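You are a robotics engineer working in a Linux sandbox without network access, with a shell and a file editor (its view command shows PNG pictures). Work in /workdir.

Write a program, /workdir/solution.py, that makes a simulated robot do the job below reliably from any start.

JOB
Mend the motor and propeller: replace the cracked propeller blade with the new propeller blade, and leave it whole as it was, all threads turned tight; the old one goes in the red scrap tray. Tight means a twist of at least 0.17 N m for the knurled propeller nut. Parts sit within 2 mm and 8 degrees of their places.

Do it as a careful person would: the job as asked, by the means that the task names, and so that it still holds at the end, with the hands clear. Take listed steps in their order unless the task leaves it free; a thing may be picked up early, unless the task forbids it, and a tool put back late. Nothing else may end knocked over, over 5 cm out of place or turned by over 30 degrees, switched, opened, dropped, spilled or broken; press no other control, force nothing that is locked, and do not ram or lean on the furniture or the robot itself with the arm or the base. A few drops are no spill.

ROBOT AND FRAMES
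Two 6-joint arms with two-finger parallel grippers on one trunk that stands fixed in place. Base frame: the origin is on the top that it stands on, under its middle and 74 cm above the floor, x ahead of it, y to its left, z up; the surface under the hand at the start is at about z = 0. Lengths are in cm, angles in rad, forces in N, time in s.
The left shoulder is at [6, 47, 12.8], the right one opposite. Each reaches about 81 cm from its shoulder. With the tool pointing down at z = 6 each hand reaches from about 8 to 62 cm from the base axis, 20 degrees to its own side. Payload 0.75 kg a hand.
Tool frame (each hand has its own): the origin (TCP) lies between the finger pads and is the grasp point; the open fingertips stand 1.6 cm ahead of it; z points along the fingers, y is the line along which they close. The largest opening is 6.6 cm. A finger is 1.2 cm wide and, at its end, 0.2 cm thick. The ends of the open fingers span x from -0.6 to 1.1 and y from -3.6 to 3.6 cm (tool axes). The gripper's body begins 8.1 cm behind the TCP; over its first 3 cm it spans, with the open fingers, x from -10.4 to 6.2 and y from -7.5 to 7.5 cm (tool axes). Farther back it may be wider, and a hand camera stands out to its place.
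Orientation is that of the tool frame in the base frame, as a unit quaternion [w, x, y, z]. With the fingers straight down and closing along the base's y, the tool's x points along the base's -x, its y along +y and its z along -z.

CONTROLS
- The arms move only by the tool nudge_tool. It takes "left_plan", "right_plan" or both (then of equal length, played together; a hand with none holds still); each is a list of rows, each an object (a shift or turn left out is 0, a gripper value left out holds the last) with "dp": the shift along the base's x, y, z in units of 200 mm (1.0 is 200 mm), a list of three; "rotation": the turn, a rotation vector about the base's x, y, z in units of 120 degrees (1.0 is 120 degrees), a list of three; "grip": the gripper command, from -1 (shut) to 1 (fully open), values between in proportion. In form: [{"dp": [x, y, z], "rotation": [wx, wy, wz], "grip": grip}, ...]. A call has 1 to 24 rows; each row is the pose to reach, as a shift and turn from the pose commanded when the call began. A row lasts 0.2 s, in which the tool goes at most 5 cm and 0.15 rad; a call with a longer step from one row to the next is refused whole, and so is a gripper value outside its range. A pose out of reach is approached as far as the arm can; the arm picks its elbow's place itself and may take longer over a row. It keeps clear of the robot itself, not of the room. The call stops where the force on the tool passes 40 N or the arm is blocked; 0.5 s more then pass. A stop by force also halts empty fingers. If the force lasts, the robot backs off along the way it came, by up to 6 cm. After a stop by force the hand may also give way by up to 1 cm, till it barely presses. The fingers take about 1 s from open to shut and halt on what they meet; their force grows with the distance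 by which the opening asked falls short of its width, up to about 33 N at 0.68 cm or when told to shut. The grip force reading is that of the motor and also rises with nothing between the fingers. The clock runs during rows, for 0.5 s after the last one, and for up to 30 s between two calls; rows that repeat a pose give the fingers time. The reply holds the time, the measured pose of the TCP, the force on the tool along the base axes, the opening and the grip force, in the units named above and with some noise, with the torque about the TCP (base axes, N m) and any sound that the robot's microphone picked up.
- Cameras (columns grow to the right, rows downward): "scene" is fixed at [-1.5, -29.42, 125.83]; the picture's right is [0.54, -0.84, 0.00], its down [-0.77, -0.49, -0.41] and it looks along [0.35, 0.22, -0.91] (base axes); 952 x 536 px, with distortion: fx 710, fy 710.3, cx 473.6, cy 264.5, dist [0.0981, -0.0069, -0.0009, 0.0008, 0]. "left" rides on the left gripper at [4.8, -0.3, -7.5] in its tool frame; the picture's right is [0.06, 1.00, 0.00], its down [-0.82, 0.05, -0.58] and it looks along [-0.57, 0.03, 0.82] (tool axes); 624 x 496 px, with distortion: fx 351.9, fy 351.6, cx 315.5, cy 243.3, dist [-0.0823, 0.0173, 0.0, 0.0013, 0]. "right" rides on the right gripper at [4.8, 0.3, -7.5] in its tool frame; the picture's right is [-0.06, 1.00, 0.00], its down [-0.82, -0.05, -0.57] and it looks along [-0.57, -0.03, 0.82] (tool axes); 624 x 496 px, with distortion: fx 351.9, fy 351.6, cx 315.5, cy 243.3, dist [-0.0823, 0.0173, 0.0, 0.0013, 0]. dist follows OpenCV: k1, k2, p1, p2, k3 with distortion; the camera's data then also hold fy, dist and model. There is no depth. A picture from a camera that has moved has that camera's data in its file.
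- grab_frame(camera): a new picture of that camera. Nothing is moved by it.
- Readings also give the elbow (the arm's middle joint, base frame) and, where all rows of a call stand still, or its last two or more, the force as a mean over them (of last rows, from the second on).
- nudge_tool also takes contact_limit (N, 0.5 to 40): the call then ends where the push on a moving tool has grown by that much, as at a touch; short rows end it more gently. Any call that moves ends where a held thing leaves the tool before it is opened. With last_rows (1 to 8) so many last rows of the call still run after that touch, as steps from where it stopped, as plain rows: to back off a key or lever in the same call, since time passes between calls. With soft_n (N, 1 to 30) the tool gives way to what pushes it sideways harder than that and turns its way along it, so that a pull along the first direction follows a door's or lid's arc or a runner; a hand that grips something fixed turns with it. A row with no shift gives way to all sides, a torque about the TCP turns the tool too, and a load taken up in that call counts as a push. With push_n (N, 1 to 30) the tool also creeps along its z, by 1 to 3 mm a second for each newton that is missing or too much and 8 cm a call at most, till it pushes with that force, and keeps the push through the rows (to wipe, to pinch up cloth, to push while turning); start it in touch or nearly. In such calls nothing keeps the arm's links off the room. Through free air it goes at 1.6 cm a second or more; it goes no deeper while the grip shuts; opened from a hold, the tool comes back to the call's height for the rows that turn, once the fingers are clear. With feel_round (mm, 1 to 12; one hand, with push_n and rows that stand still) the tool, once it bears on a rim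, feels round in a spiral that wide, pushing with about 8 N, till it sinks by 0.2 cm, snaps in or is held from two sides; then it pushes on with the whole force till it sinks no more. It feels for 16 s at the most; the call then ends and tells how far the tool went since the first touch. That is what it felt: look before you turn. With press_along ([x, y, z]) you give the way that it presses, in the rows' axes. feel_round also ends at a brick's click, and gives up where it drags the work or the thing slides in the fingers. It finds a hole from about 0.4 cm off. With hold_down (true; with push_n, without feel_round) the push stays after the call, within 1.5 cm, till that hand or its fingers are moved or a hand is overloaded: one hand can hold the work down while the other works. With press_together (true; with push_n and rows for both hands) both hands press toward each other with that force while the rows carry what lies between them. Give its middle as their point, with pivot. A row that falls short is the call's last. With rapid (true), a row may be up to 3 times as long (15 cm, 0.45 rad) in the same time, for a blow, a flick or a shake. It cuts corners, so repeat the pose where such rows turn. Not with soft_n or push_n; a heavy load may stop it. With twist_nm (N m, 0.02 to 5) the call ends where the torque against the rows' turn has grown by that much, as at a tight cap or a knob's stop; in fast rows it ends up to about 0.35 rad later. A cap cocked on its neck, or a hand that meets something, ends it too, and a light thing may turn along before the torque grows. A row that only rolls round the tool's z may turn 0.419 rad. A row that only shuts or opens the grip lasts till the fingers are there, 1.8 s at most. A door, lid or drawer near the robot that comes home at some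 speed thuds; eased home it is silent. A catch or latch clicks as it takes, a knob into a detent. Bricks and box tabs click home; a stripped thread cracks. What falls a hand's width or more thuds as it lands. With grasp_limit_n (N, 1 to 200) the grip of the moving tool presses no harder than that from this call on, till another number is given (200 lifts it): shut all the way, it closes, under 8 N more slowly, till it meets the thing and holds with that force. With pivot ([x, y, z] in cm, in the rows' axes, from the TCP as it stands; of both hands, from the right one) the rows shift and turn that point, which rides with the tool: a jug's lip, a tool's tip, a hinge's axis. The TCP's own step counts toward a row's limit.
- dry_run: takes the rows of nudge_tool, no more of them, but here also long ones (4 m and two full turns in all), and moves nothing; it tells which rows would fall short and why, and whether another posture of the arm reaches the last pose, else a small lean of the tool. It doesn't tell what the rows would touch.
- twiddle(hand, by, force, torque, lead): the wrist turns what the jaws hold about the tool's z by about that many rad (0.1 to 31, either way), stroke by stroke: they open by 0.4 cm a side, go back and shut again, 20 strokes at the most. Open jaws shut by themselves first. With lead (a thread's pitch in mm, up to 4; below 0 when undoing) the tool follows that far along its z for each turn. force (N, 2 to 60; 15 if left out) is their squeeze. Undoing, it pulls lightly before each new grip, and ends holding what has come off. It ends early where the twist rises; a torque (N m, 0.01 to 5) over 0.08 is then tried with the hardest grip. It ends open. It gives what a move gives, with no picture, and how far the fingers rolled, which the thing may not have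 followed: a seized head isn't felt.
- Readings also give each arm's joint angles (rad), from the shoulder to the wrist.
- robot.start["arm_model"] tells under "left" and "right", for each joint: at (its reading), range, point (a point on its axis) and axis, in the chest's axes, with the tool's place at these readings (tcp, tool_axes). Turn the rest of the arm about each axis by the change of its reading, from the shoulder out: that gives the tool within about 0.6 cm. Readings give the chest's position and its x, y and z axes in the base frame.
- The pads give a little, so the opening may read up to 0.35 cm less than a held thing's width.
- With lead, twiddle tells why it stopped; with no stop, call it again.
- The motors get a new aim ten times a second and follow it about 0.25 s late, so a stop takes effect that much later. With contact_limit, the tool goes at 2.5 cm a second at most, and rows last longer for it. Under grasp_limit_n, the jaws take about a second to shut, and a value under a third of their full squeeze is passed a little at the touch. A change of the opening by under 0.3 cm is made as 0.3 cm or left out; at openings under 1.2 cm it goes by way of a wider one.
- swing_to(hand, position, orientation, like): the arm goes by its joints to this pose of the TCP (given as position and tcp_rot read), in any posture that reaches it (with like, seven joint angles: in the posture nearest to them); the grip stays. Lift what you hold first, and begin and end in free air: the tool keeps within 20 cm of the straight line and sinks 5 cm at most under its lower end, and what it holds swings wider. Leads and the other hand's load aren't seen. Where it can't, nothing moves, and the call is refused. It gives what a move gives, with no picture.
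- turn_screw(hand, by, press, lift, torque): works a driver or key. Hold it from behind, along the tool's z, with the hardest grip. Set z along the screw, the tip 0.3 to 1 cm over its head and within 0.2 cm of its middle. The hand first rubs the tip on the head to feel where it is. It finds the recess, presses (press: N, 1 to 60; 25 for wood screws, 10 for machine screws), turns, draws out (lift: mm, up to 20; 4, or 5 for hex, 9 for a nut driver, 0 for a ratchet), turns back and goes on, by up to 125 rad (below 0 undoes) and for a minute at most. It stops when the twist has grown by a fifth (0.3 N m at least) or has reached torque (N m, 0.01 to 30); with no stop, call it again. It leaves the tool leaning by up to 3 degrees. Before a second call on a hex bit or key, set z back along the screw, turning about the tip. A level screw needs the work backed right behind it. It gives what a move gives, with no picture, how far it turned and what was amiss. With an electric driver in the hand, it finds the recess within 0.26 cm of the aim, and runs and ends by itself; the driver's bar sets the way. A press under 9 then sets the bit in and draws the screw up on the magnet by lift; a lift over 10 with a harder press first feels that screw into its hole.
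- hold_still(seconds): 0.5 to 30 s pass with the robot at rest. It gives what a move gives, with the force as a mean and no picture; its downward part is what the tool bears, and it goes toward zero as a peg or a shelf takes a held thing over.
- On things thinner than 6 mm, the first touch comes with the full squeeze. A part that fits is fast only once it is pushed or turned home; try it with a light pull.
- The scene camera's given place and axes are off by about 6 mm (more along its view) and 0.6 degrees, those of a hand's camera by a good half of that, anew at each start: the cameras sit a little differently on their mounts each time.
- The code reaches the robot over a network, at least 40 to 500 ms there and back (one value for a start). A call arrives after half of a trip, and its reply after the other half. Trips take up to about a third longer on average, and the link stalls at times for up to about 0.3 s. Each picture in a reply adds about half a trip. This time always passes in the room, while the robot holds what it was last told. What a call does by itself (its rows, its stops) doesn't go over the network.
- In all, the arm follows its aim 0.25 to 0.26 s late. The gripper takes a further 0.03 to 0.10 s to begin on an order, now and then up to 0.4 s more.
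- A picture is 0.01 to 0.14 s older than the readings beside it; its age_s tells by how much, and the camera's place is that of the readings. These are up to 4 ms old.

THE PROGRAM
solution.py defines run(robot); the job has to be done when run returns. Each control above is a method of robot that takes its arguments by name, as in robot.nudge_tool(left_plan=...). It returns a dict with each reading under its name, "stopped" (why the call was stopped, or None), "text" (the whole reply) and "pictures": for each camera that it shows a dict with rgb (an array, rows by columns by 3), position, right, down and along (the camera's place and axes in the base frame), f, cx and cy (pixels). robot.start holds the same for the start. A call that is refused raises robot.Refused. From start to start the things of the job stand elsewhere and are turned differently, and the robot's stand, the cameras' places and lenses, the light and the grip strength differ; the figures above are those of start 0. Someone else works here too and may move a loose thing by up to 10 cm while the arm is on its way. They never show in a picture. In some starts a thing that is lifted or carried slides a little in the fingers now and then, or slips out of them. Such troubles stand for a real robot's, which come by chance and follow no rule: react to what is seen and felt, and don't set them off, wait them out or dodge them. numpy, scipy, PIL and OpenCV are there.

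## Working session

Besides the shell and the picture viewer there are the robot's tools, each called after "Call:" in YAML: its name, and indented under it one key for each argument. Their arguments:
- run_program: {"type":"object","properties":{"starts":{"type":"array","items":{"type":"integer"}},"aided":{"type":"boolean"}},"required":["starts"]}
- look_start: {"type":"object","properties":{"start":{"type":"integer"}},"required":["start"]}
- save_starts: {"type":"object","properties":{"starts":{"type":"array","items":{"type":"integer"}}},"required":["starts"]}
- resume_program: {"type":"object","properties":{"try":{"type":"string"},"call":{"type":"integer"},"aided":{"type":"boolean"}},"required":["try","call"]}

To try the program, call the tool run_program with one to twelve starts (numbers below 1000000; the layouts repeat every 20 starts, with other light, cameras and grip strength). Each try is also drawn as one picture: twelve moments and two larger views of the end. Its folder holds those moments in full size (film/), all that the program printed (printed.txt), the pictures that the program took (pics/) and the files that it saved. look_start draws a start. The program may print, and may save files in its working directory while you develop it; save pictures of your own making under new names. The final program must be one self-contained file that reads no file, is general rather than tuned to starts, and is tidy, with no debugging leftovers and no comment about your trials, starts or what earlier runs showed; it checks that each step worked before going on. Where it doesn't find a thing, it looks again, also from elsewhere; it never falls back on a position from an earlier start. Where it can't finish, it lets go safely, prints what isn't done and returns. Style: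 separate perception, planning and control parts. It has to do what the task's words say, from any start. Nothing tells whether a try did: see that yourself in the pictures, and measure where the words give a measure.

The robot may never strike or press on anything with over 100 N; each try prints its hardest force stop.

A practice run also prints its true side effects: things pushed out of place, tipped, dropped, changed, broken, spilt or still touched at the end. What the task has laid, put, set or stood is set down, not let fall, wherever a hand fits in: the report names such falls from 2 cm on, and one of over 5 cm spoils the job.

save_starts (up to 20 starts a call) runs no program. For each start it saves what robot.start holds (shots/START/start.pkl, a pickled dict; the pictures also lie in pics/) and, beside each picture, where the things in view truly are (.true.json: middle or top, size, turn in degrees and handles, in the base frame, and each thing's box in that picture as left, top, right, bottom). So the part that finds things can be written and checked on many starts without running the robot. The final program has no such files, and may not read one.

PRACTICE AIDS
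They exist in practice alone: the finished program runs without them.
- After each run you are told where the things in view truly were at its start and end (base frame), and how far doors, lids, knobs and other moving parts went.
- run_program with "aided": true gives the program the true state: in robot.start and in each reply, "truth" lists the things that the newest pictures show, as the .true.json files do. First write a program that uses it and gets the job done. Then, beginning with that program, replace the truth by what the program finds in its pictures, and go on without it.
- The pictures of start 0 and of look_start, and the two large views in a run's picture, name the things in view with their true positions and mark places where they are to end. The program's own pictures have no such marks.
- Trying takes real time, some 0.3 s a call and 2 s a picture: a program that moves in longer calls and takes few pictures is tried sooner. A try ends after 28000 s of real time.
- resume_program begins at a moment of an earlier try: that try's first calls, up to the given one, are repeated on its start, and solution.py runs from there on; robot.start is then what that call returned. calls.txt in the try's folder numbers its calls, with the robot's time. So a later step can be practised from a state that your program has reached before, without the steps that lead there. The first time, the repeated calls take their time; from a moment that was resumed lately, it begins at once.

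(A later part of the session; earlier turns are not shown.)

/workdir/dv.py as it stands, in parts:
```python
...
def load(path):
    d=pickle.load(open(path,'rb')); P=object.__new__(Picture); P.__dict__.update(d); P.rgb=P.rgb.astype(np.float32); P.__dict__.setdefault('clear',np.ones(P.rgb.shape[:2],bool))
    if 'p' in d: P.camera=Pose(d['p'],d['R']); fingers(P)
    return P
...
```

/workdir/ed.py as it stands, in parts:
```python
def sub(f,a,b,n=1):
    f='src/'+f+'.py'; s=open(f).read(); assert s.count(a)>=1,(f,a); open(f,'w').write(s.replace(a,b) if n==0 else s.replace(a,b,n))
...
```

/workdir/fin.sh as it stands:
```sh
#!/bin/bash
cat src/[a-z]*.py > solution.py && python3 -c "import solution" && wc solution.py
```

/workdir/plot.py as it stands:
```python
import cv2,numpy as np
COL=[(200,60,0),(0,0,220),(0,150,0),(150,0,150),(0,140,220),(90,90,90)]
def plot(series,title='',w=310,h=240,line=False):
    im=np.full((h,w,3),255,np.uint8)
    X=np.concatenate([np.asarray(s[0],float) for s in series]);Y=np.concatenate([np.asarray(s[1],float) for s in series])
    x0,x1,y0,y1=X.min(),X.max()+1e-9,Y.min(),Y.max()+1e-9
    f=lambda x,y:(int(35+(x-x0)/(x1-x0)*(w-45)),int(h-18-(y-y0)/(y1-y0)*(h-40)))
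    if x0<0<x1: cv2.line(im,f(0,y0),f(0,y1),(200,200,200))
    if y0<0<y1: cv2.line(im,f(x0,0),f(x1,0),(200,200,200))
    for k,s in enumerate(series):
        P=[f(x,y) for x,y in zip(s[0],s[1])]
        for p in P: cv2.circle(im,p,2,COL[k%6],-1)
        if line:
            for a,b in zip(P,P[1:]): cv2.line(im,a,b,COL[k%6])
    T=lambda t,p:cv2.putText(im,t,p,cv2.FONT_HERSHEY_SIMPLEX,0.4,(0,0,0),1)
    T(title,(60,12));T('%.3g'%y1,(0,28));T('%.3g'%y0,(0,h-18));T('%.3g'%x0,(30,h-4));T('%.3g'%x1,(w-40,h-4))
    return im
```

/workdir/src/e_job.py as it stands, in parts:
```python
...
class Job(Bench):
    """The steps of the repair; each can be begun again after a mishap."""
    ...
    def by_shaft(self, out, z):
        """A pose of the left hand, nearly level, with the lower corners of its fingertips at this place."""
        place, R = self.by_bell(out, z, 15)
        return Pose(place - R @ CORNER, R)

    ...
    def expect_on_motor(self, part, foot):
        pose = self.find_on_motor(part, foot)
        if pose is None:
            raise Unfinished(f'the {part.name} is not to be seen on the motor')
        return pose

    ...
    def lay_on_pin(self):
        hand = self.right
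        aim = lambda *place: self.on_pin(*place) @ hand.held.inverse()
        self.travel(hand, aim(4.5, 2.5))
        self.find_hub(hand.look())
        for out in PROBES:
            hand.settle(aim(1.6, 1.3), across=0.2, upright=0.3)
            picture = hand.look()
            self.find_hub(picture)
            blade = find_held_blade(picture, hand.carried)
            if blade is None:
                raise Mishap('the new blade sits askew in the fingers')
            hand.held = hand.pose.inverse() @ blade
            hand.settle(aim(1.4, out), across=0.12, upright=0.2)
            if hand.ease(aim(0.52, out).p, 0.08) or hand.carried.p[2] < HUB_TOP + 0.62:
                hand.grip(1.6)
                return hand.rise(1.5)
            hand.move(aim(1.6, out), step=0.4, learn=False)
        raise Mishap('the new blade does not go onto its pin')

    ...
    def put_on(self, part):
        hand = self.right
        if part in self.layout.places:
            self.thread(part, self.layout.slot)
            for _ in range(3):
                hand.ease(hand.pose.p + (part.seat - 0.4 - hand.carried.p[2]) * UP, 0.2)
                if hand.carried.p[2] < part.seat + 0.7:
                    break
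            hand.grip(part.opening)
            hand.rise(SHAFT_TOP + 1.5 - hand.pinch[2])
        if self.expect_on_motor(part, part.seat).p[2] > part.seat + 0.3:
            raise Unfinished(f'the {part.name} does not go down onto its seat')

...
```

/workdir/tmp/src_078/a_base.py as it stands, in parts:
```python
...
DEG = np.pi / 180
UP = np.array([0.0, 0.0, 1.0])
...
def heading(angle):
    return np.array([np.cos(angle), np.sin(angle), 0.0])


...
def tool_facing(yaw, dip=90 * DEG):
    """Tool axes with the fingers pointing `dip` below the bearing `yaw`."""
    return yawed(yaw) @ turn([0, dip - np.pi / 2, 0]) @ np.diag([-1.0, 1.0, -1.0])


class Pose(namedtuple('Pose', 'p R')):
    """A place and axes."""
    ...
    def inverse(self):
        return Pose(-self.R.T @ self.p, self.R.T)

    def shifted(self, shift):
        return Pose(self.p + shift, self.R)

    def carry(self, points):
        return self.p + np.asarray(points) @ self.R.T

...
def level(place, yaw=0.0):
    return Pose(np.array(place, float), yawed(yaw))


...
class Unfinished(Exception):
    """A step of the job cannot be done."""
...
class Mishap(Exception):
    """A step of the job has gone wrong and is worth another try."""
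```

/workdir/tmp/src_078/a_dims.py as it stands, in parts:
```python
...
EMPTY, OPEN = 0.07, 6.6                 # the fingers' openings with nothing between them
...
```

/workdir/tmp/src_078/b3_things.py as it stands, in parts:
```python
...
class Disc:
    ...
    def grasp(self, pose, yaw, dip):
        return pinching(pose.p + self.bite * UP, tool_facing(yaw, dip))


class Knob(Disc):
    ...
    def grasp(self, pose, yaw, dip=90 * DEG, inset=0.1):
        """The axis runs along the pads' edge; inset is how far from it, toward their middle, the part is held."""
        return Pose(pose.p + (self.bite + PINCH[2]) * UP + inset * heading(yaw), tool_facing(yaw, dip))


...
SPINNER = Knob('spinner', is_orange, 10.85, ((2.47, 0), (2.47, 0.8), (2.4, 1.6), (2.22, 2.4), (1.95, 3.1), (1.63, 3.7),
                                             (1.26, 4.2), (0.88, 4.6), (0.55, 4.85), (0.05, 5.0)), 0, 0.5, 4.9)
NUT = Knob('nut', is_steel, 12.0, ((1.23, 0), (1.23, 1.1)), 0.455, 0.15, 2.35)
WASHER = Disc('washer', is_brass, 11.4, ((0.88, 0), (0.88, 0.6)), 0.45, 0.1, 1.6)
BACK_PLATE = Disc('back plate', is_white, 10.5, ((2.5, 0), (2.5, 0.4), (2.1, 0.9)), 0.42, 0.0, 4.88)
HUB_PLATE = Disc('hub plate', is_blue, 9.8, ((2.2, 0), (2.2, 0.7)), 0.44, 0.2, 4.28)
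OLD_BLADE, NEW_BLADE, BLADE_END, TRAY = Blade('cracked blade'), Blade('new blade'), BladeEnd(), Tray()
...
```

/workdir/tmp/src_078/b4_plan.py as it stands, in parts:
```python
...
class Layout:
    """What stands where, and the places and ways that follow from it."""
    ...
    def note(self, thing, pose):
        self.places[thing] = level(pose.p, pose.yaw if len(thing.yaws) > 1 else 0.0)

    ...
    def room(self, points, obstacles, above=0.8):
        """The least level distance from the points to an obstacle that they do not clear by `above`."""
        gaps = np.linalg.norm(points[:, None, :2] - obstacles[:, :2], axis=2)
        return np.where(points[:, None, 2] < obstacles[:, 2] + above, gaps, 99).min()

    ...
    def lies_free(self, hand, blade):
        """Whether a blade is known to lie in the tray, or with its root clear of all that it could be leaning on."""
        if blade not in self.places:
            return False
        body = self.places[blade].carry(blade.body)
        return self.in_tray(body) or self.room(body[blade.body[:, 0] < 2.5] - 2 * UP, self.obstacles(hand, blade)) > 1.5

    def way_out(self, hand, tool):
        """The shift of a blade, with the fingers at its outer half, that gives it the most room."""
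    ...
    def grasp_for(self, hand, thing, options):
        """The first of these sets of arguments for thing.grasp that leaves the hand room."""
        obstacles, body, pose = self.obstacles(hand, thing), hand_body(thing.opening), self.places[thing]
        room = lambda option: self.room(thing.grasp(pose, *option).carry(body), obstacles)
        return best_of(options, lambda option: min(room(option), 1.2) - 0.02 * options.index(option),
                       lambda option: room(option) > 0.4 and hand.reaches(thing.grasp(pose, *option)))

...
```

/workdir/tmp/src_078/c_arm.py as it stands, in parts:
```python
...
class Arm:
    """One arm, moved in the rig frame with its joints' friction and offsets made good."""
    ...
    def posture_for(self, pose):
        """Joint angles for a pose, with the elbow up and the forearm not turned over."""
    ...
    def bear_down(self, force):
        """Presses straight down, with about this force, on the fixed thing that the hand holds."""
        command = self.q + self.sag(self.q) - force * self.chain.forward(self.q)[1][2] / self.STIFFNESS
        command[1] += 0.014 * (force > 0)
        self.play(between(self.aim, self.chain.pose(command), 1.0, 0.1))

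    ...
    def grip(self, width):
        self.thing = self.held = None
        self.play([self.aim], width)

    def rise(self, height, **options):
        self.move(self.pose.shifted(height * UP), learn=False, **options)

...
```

```bash
cd /workdir && python3 - <<'E'
exec(open('ed.py').read())
sub('e_job','''                hand.grip(1.6)
                return hand.rise(1.5)''','''                hand.bear_down(0)       # a finger that leans on the root would cock it on the pin
                hand.grip(1.6)
                return hand.rise(1.5)''')
sub('e_job','''        if self.expect_on_motor(part, part.seat).p[2] > part.seat + 0.3:
            raise Unfinished(f'the {part.name} does not go down onto its seat')''','''        doubt = 0.1 + 0.55 / part.radius    # the smaller a part, the less surely its height is seen
        if self.expect_on_motor(part, part.seat).p[2] > part.seat + doubt:
            raise Mishap(f'the {part.name} does not go down onto its seat')''')
E
./fin.sh; cat dv.py; cat runs/078_start204/printed.txt; sed -n 147,152p src/b3_things.py
```

```text
 2033 11295 98376 solution.py
import sys,glob,pickle,json,os
os.chdir('/workdir')
for _f in sorted(glob.glob('src/[a-z]*.py')): exec(compile(open(_f).read(),_f,'exec'))
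from mont import mont
from plot import plot
np.set_printoptions(suppress=True,linewidth=220,precision=2)
def draw(pic,edges,cam=None,im=None,col=(0,255,0),k=1):
    im=cv2.resize(pic.rgb[...,::-1].astype(np.uint8),None,fx=k,fy=k,interpolation=cv2.INTER_CUBIC) if im is None else im
    eye,ax=cam or pic.camera
    for e in edges:
        for u in pic.pixels((e[0]-eye)@ax):
            if np.all(np.abs(u)<5000): cv2.circle(im,tuple(np.round(((u+0.5)*k-0.5)*16).astype(int)),12,col,-1,cv2.LINE_AA,4)
    return im
def old(path,side):
    pic,rep,mnt,dp,dR=pickle.load(open(path,'rb')); P=Picture(pic); g=given_mount(side)
    Rr=P.R@g[1].T; pr=P.p-Rr@g[0]; Rt=dR@Rr
    P.R=Rt@mnt[0]; P.p=pr+dp+Rt@mnt[1]-[33,-1.5,0]; return P
def free(P,outline=None,reaches=(25,12,6,3,3),s=(0.5,0.03)):
    p0,R0=P.p.copy(),P.R.copy()
    cam=lambda x:(p0+s[0]*x[:3],turn(s[1]*x[3:])@R0)
    x,C,a=fit_outline(P,outline or rig_outline,cam,6,reaches); P.p,P.R=cam(x); return x,C,a
def load(path):
    d=pickle.load(open(path,'rb')); P=object.__new__(Picture); P.__dict__.update(d); P.rgb=P.rgb.astype(np.float32); P.__dict__.setdefault('clear',np.ones(P.rgb.shape[:2],bool))
    if 'p' in d: P.camera=Pose(d['p'],d['R']); fingers(P)
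    return P
def sheet(paths,cols=3,scale=1.0,crop=None,out='tmp/m.png'):
    ims=[]
    for f in paths:
        im=load(f).rgb[...,::-1].astype(np.uint8)
        if crop: im=im[crop[1]:crop[3],crop[0]:crop[2]]
        im=cv2.resize(np.ascontiguousarray(im),None,fx=scale,fy=scale,interpolation=cv2.INTER_CUBIC if scale>1 else cv2.INTER_AREA)
        cv2.putText(im,os.path.basename(f)[:-4],(4,14),cv2.FONT_HERSHEY_SIMPLEX,0.5,(0,255,0),1); ims.append(im)
    mont(ims,out,cols)
def planimg(P,mid,half,k=100,gamma=0.7,grid=0.5):
    pts,_,_=P.plan_view(np.array(mid,float),half,1/k); im=P.colours(P.project(pts))[::-1,:,::-1]; im=np.ascontiguousarray((255*(im/255)**gamma).astype(np.uint8))
    n=im.shape[0]
    for g in np.arange(-20,20,grid):
        for h in np.arange(-20,20,grid):
            x=(g-mid[0]+half)*k;y=n-1-(h-mid[1]+half)*k
            if 0<=x<n and 0<=y<n: cv2.circle(im,(int(round(x)),int(round(y))),2 if g%1==0 and h%1==0 else 1,(0,0,255) if g==0 or h==0 else (0,255,0),-1)
    return im
def L(run,name): return load(glob.glob(f'runs/{run}*/{name}.pkl')[0])
def drawp(P,outline,pose,im=None,col=(0,255,0),k=2):
    cam=pose.inverse()@P.camera; return draw(P,outline(cam.p),cam,im,col,k)
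def cropat(P,im,pt,h,k=2):
    u=((P.project(np.array(pt,float))+.5)*k).astype(int); im=np.pad(im,((h,h),(h,h),(0,0))); u=np.clip(u,0,np.array(im.shape[1::-1])-2*h); return np.ascontiguousarray(im[u[1]:u[1]+2*h,u[0]:u[0]+2*h])
def ypr(R): return Rotation.from_matrix(R).as_euler('ZYX',degrees=True)
def fingers(P):
    T=Pose(*P.tool)
    for s in (1,-1):
        pts=np.vstack([FINGER,FINGER[1:3]+[0,0.2,0],[[-1.6,1.3,-2.9],[1.6,4.5,-2.5],[-1.5,6,-3]]])
        P.hide(T.p+(pts*[1,s,1]+[0,s*P.width/2,0])@T.R.T)
def looks(run,start=None):
    d=glob.glob(f'runs/{run}_start{"*" if start is None else start}')[0]; out={}
    with open(d+'/looks.pkl','rb') as f:
        while True:
            try: m=pickle.load(f)
            except EOFError: break
            m['dir']=d; out[m['n']]=m
    files=sorted([f for f in glob.glob(d+'/pics/*.png') if not os.path.basename(f).startswith('000')],key=lambda f:int(os.path.basename(f).split('_')[0]))
    for i,m in enumerate(out.values()): m['file']=files[m['k']-1] if 'k' in m else files[i+len(files)-len(out)]
    return out
def pic(m,hide=True):
    P=object.__new__(Picture); P.__dict__.update(m); P.camera=Pose(*m['camera'])
    P.rgb=cv2.imread(m['file'])[...,::-1].astype(np.float32); P.clear=np.ones(P.rgb.shape[:2],bool)
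    if hide:
        for c in finger_bodies(m['width']): P.hide(Pose(*m['tool']).carry(c))
    return P
def view(run,ns,start=None,cols=3,scale=0.7,crop=None,fn=None):
    A=looks(run,start); ims=[]
    for n in (ns if not isinstance(ns,range) else [n for n in A if n in ns]):
        P=pic(A[n]); im=P.rgb[...,::-1].astype(np.uint8) if fn is None else fn(P)
        if crop: im=im[crop[1]:crop[3],crop[0]:crop[2]]
        im=cv2.resize(np.ascontiguousarray(im),None,fx=scale,fy=scale,interpolation=cv2.INTER_CUBIC if scale>1 else cv2.INTER_AREA)
        cv2.putText(im,str(n),(4,14),cv2.FONT_HERSHEY_SIMPLEX,0.5,(0,255,0),1); ims.append(im)
    mont(ims,'tmp/m.png',cols)
Trying again: the new blade has come off its pin.
Giving up: neither hand can get to the new blade. Not done: fit the new blade; let go of the hub; put on the hub plate; put on the back plate; put on the washer; hold the bell again; screw the nut tight; let go of the bell; turn the propeller back; put on the spinner; straighten the blades; take the left hand away; take the right hand away.
BACK_PLATE = Disc('back plate', is_white, 10.5, ((2.5, 0), (2.5, 0.4), (2.1, 0.9)), 0.42, 0.0, 4.88)
HUB_PLATE = Disc('hub plate', is_blue, 9.8, ((2.2, 0), (2.2, 0.7)), 0.44, 0.2, 4.28)
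OLD_BLADE, NEW_BLADE, BLADE_END, TRAY = Blade('cracked blade'), Blade('new blade'), BladeEnd(), Tray()


def spot(picture, thing, middle, half, foot):
```

```bash
cd /workdir && cat > t_drag.py <<'E'
import sys,time
exec(open('dv.py').read())
class R: pass
r=R(); r.start=pickle.load(open('shots/204/start.pkl','rb'))
h,l=Arm(r,'right'),Arm(r,'left'); h.other,l.other=l,h
for a in (h,l): a.errors[6:8]=33,-1.5
G=Job.ROOT_GRASPS
def lay():
    L=Layout(); L.slot=-50*DEG; L.gap=True; L.motor_top=13.1
    L.note(TRAY,level([2.5,-14,1.2],18*DEG))
    for p,xy in ((HUB_PLATE,(-9.6,-9.4)),(BACK_PLATE,(4.8,-24)),(WASHER,(-2,-25.6)),(NUT,(-9.5,-17.4)),(SPINNER,(-9.2,-24.2))): L.note(p,level([*xy,1.2]))
    return L
J=object.__new__(Job); J.left,J.right=l,h; J.layout=lay()
qshaft=l.posture_for(J.by_shaft(-0.08,10.15)); qrest=l.posture_for(Pose(np.array([4.0,33,21]),tool_facing(-90*DEG)))
hq=h.posture_for(Pose(np.array([-8.0,-22,21]),tool_facing(30*DEG))); h.q=hq
def liftable(L):
    l.q=qrest; l.width=OPEN
    for a in (h,l):
        try: L.grasp_for(a,NEW_BLADE,G); return True
        except NoRoom: pass
    return False
rng=np.random.default_rng(1); res=[]
poses=[level([8.3,-1,2.07],-73*DEG)@level([-4.8,0,0]),level([7.6,-0.4,2.07],-73*DEG)@level([-4.8,0,0])]
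while len(poses)<int(sys.argv[1]):
    a=rng.uniform(-110,30)*DEG; P=level(rng.uniform(6,12)*heading(a)+2.07*UP,rng.uniform(-np.pi,np.pi))@level([-4.8,0,0])
    b=P.carry(NEW_BLADE.body); L=lay()
    if np.any((np.abs(b[:,0])<5.2)&(np.abs(b[:,1])<6.2)) or L.room(b-3*UP,L.places[TRAY].carry(TRAY.body))<0.6: continue
    poses.append(P)
for P in poses:
    L=lay(); L.note(NEW_BLADE,P); log=''; t=time.time()
    for k in range(2):
        l.q=qshaft; l.width=0.7
        if L.lies_free(h,NEW_BLADE): log+=' free'; break
        P=L.places.pop(NEW_BLADE); L.note(BLADE_END,P@BLADE_END.ROOT.inverse())
        try:
            ch=L.grasp_for(h,BLADE_END,[(0,0.8,dip*DEG,turned) for turned in (0,np.pi) for dip in (96,106,86,116)])
            s=L.way_out(h,BLADE_END.grasp(L.places[BLADE_END],*ch)); P=P.shifted(s); log+=f' drag{s[:2]}'
        except NoRoom: log+=' noroom'
        L.places.pop(BLADE_END); L.note(NEW_BLADE,P)
    ok=liftable(L); res.append(ok); print(P.p[:2],round(P.yaw/DEG),log,ok,f'{time.time()-t:.1f}s')
print(np.mean(res))
E
timeout 250 python3 t_drag.py 30
```

```text
[8.36 2.23] -73  drag[ 1.46 -1.36] free True 0.1s
[7.96 3.25] -73  drag[ 1.77 -0.94] free True 0.1s
[6.34 2.91] -10  noroom noroom True 0.4s
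[9.92 2.94] -79  free True 0.0s
[ 8.69 -2.92] 58  free True 0.1s
[11.37 -2.52] 112  free True 0.0s
[6.29 8.46] -88  noroom noroom True 0.2s
[10.79  0.03] 105  free True 0.1s
[11.99  3.49] -126  free True 0.2s
[6.27 8.17] -74  noroom noroom False 0.6s
[ 6.18 -3.77] 84  noroom noroom False 0.2s
[9.84 3.85] -105  free True 0.1s
[ 6.37 -0.96] 37  noroom noroom True 0.3s
[ 5.5  -3.36] 40  noroom noroom True 0.6s
[7.61 0.08] 62  free True 0.0s
[16.26  2.36] -172  free True 0.2s
[7.03 8.51] -58  free True 0.0s
[14.84 -1.87] 150  free True 0.1s
[ 8.2  -0.02] -54  free True 0.0s
[10.41 -0.35] 121  free True 0.0s
[7.07 7.3 ] -71  free True 0.0s
[ 9.06 -3.36] 59  free True 0.1s
[ 5.55 -7.32] 63  noroom noroom False 0.5s
[-3.42 -9.32] 16  noroom noroom False 0.2s
[7.71 1.23] -51  free True 0.0s
[5.95 8.56] -72  noroom noroom False 0.6s
[8.08 5.35] -82  free True 0.1s
[ 6.08 -7.22] 76  noroom noroom False 0.2s
[15.66 -0.15] -162  free True 0.1s
[11.43  8.24] -100  free True 0.2s
0.8
```

```bash
cd /workdir && ./fin.sh && cp solution.py tmp/solution_088.py && rm -rf tmp/src_088 && cp -r src tmp/src_088 && grep -n -i -E "trial|start [0-9]|debug|pickle|open\(|truth|TODO" solution.py; python3 -m pyflakes solution.py 2>&1 | head; awk 'length>130' solution.py | wc -l
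```

```text
 2033 11295 98376 solution.py
python3.13: No module named pyflakes
1
```

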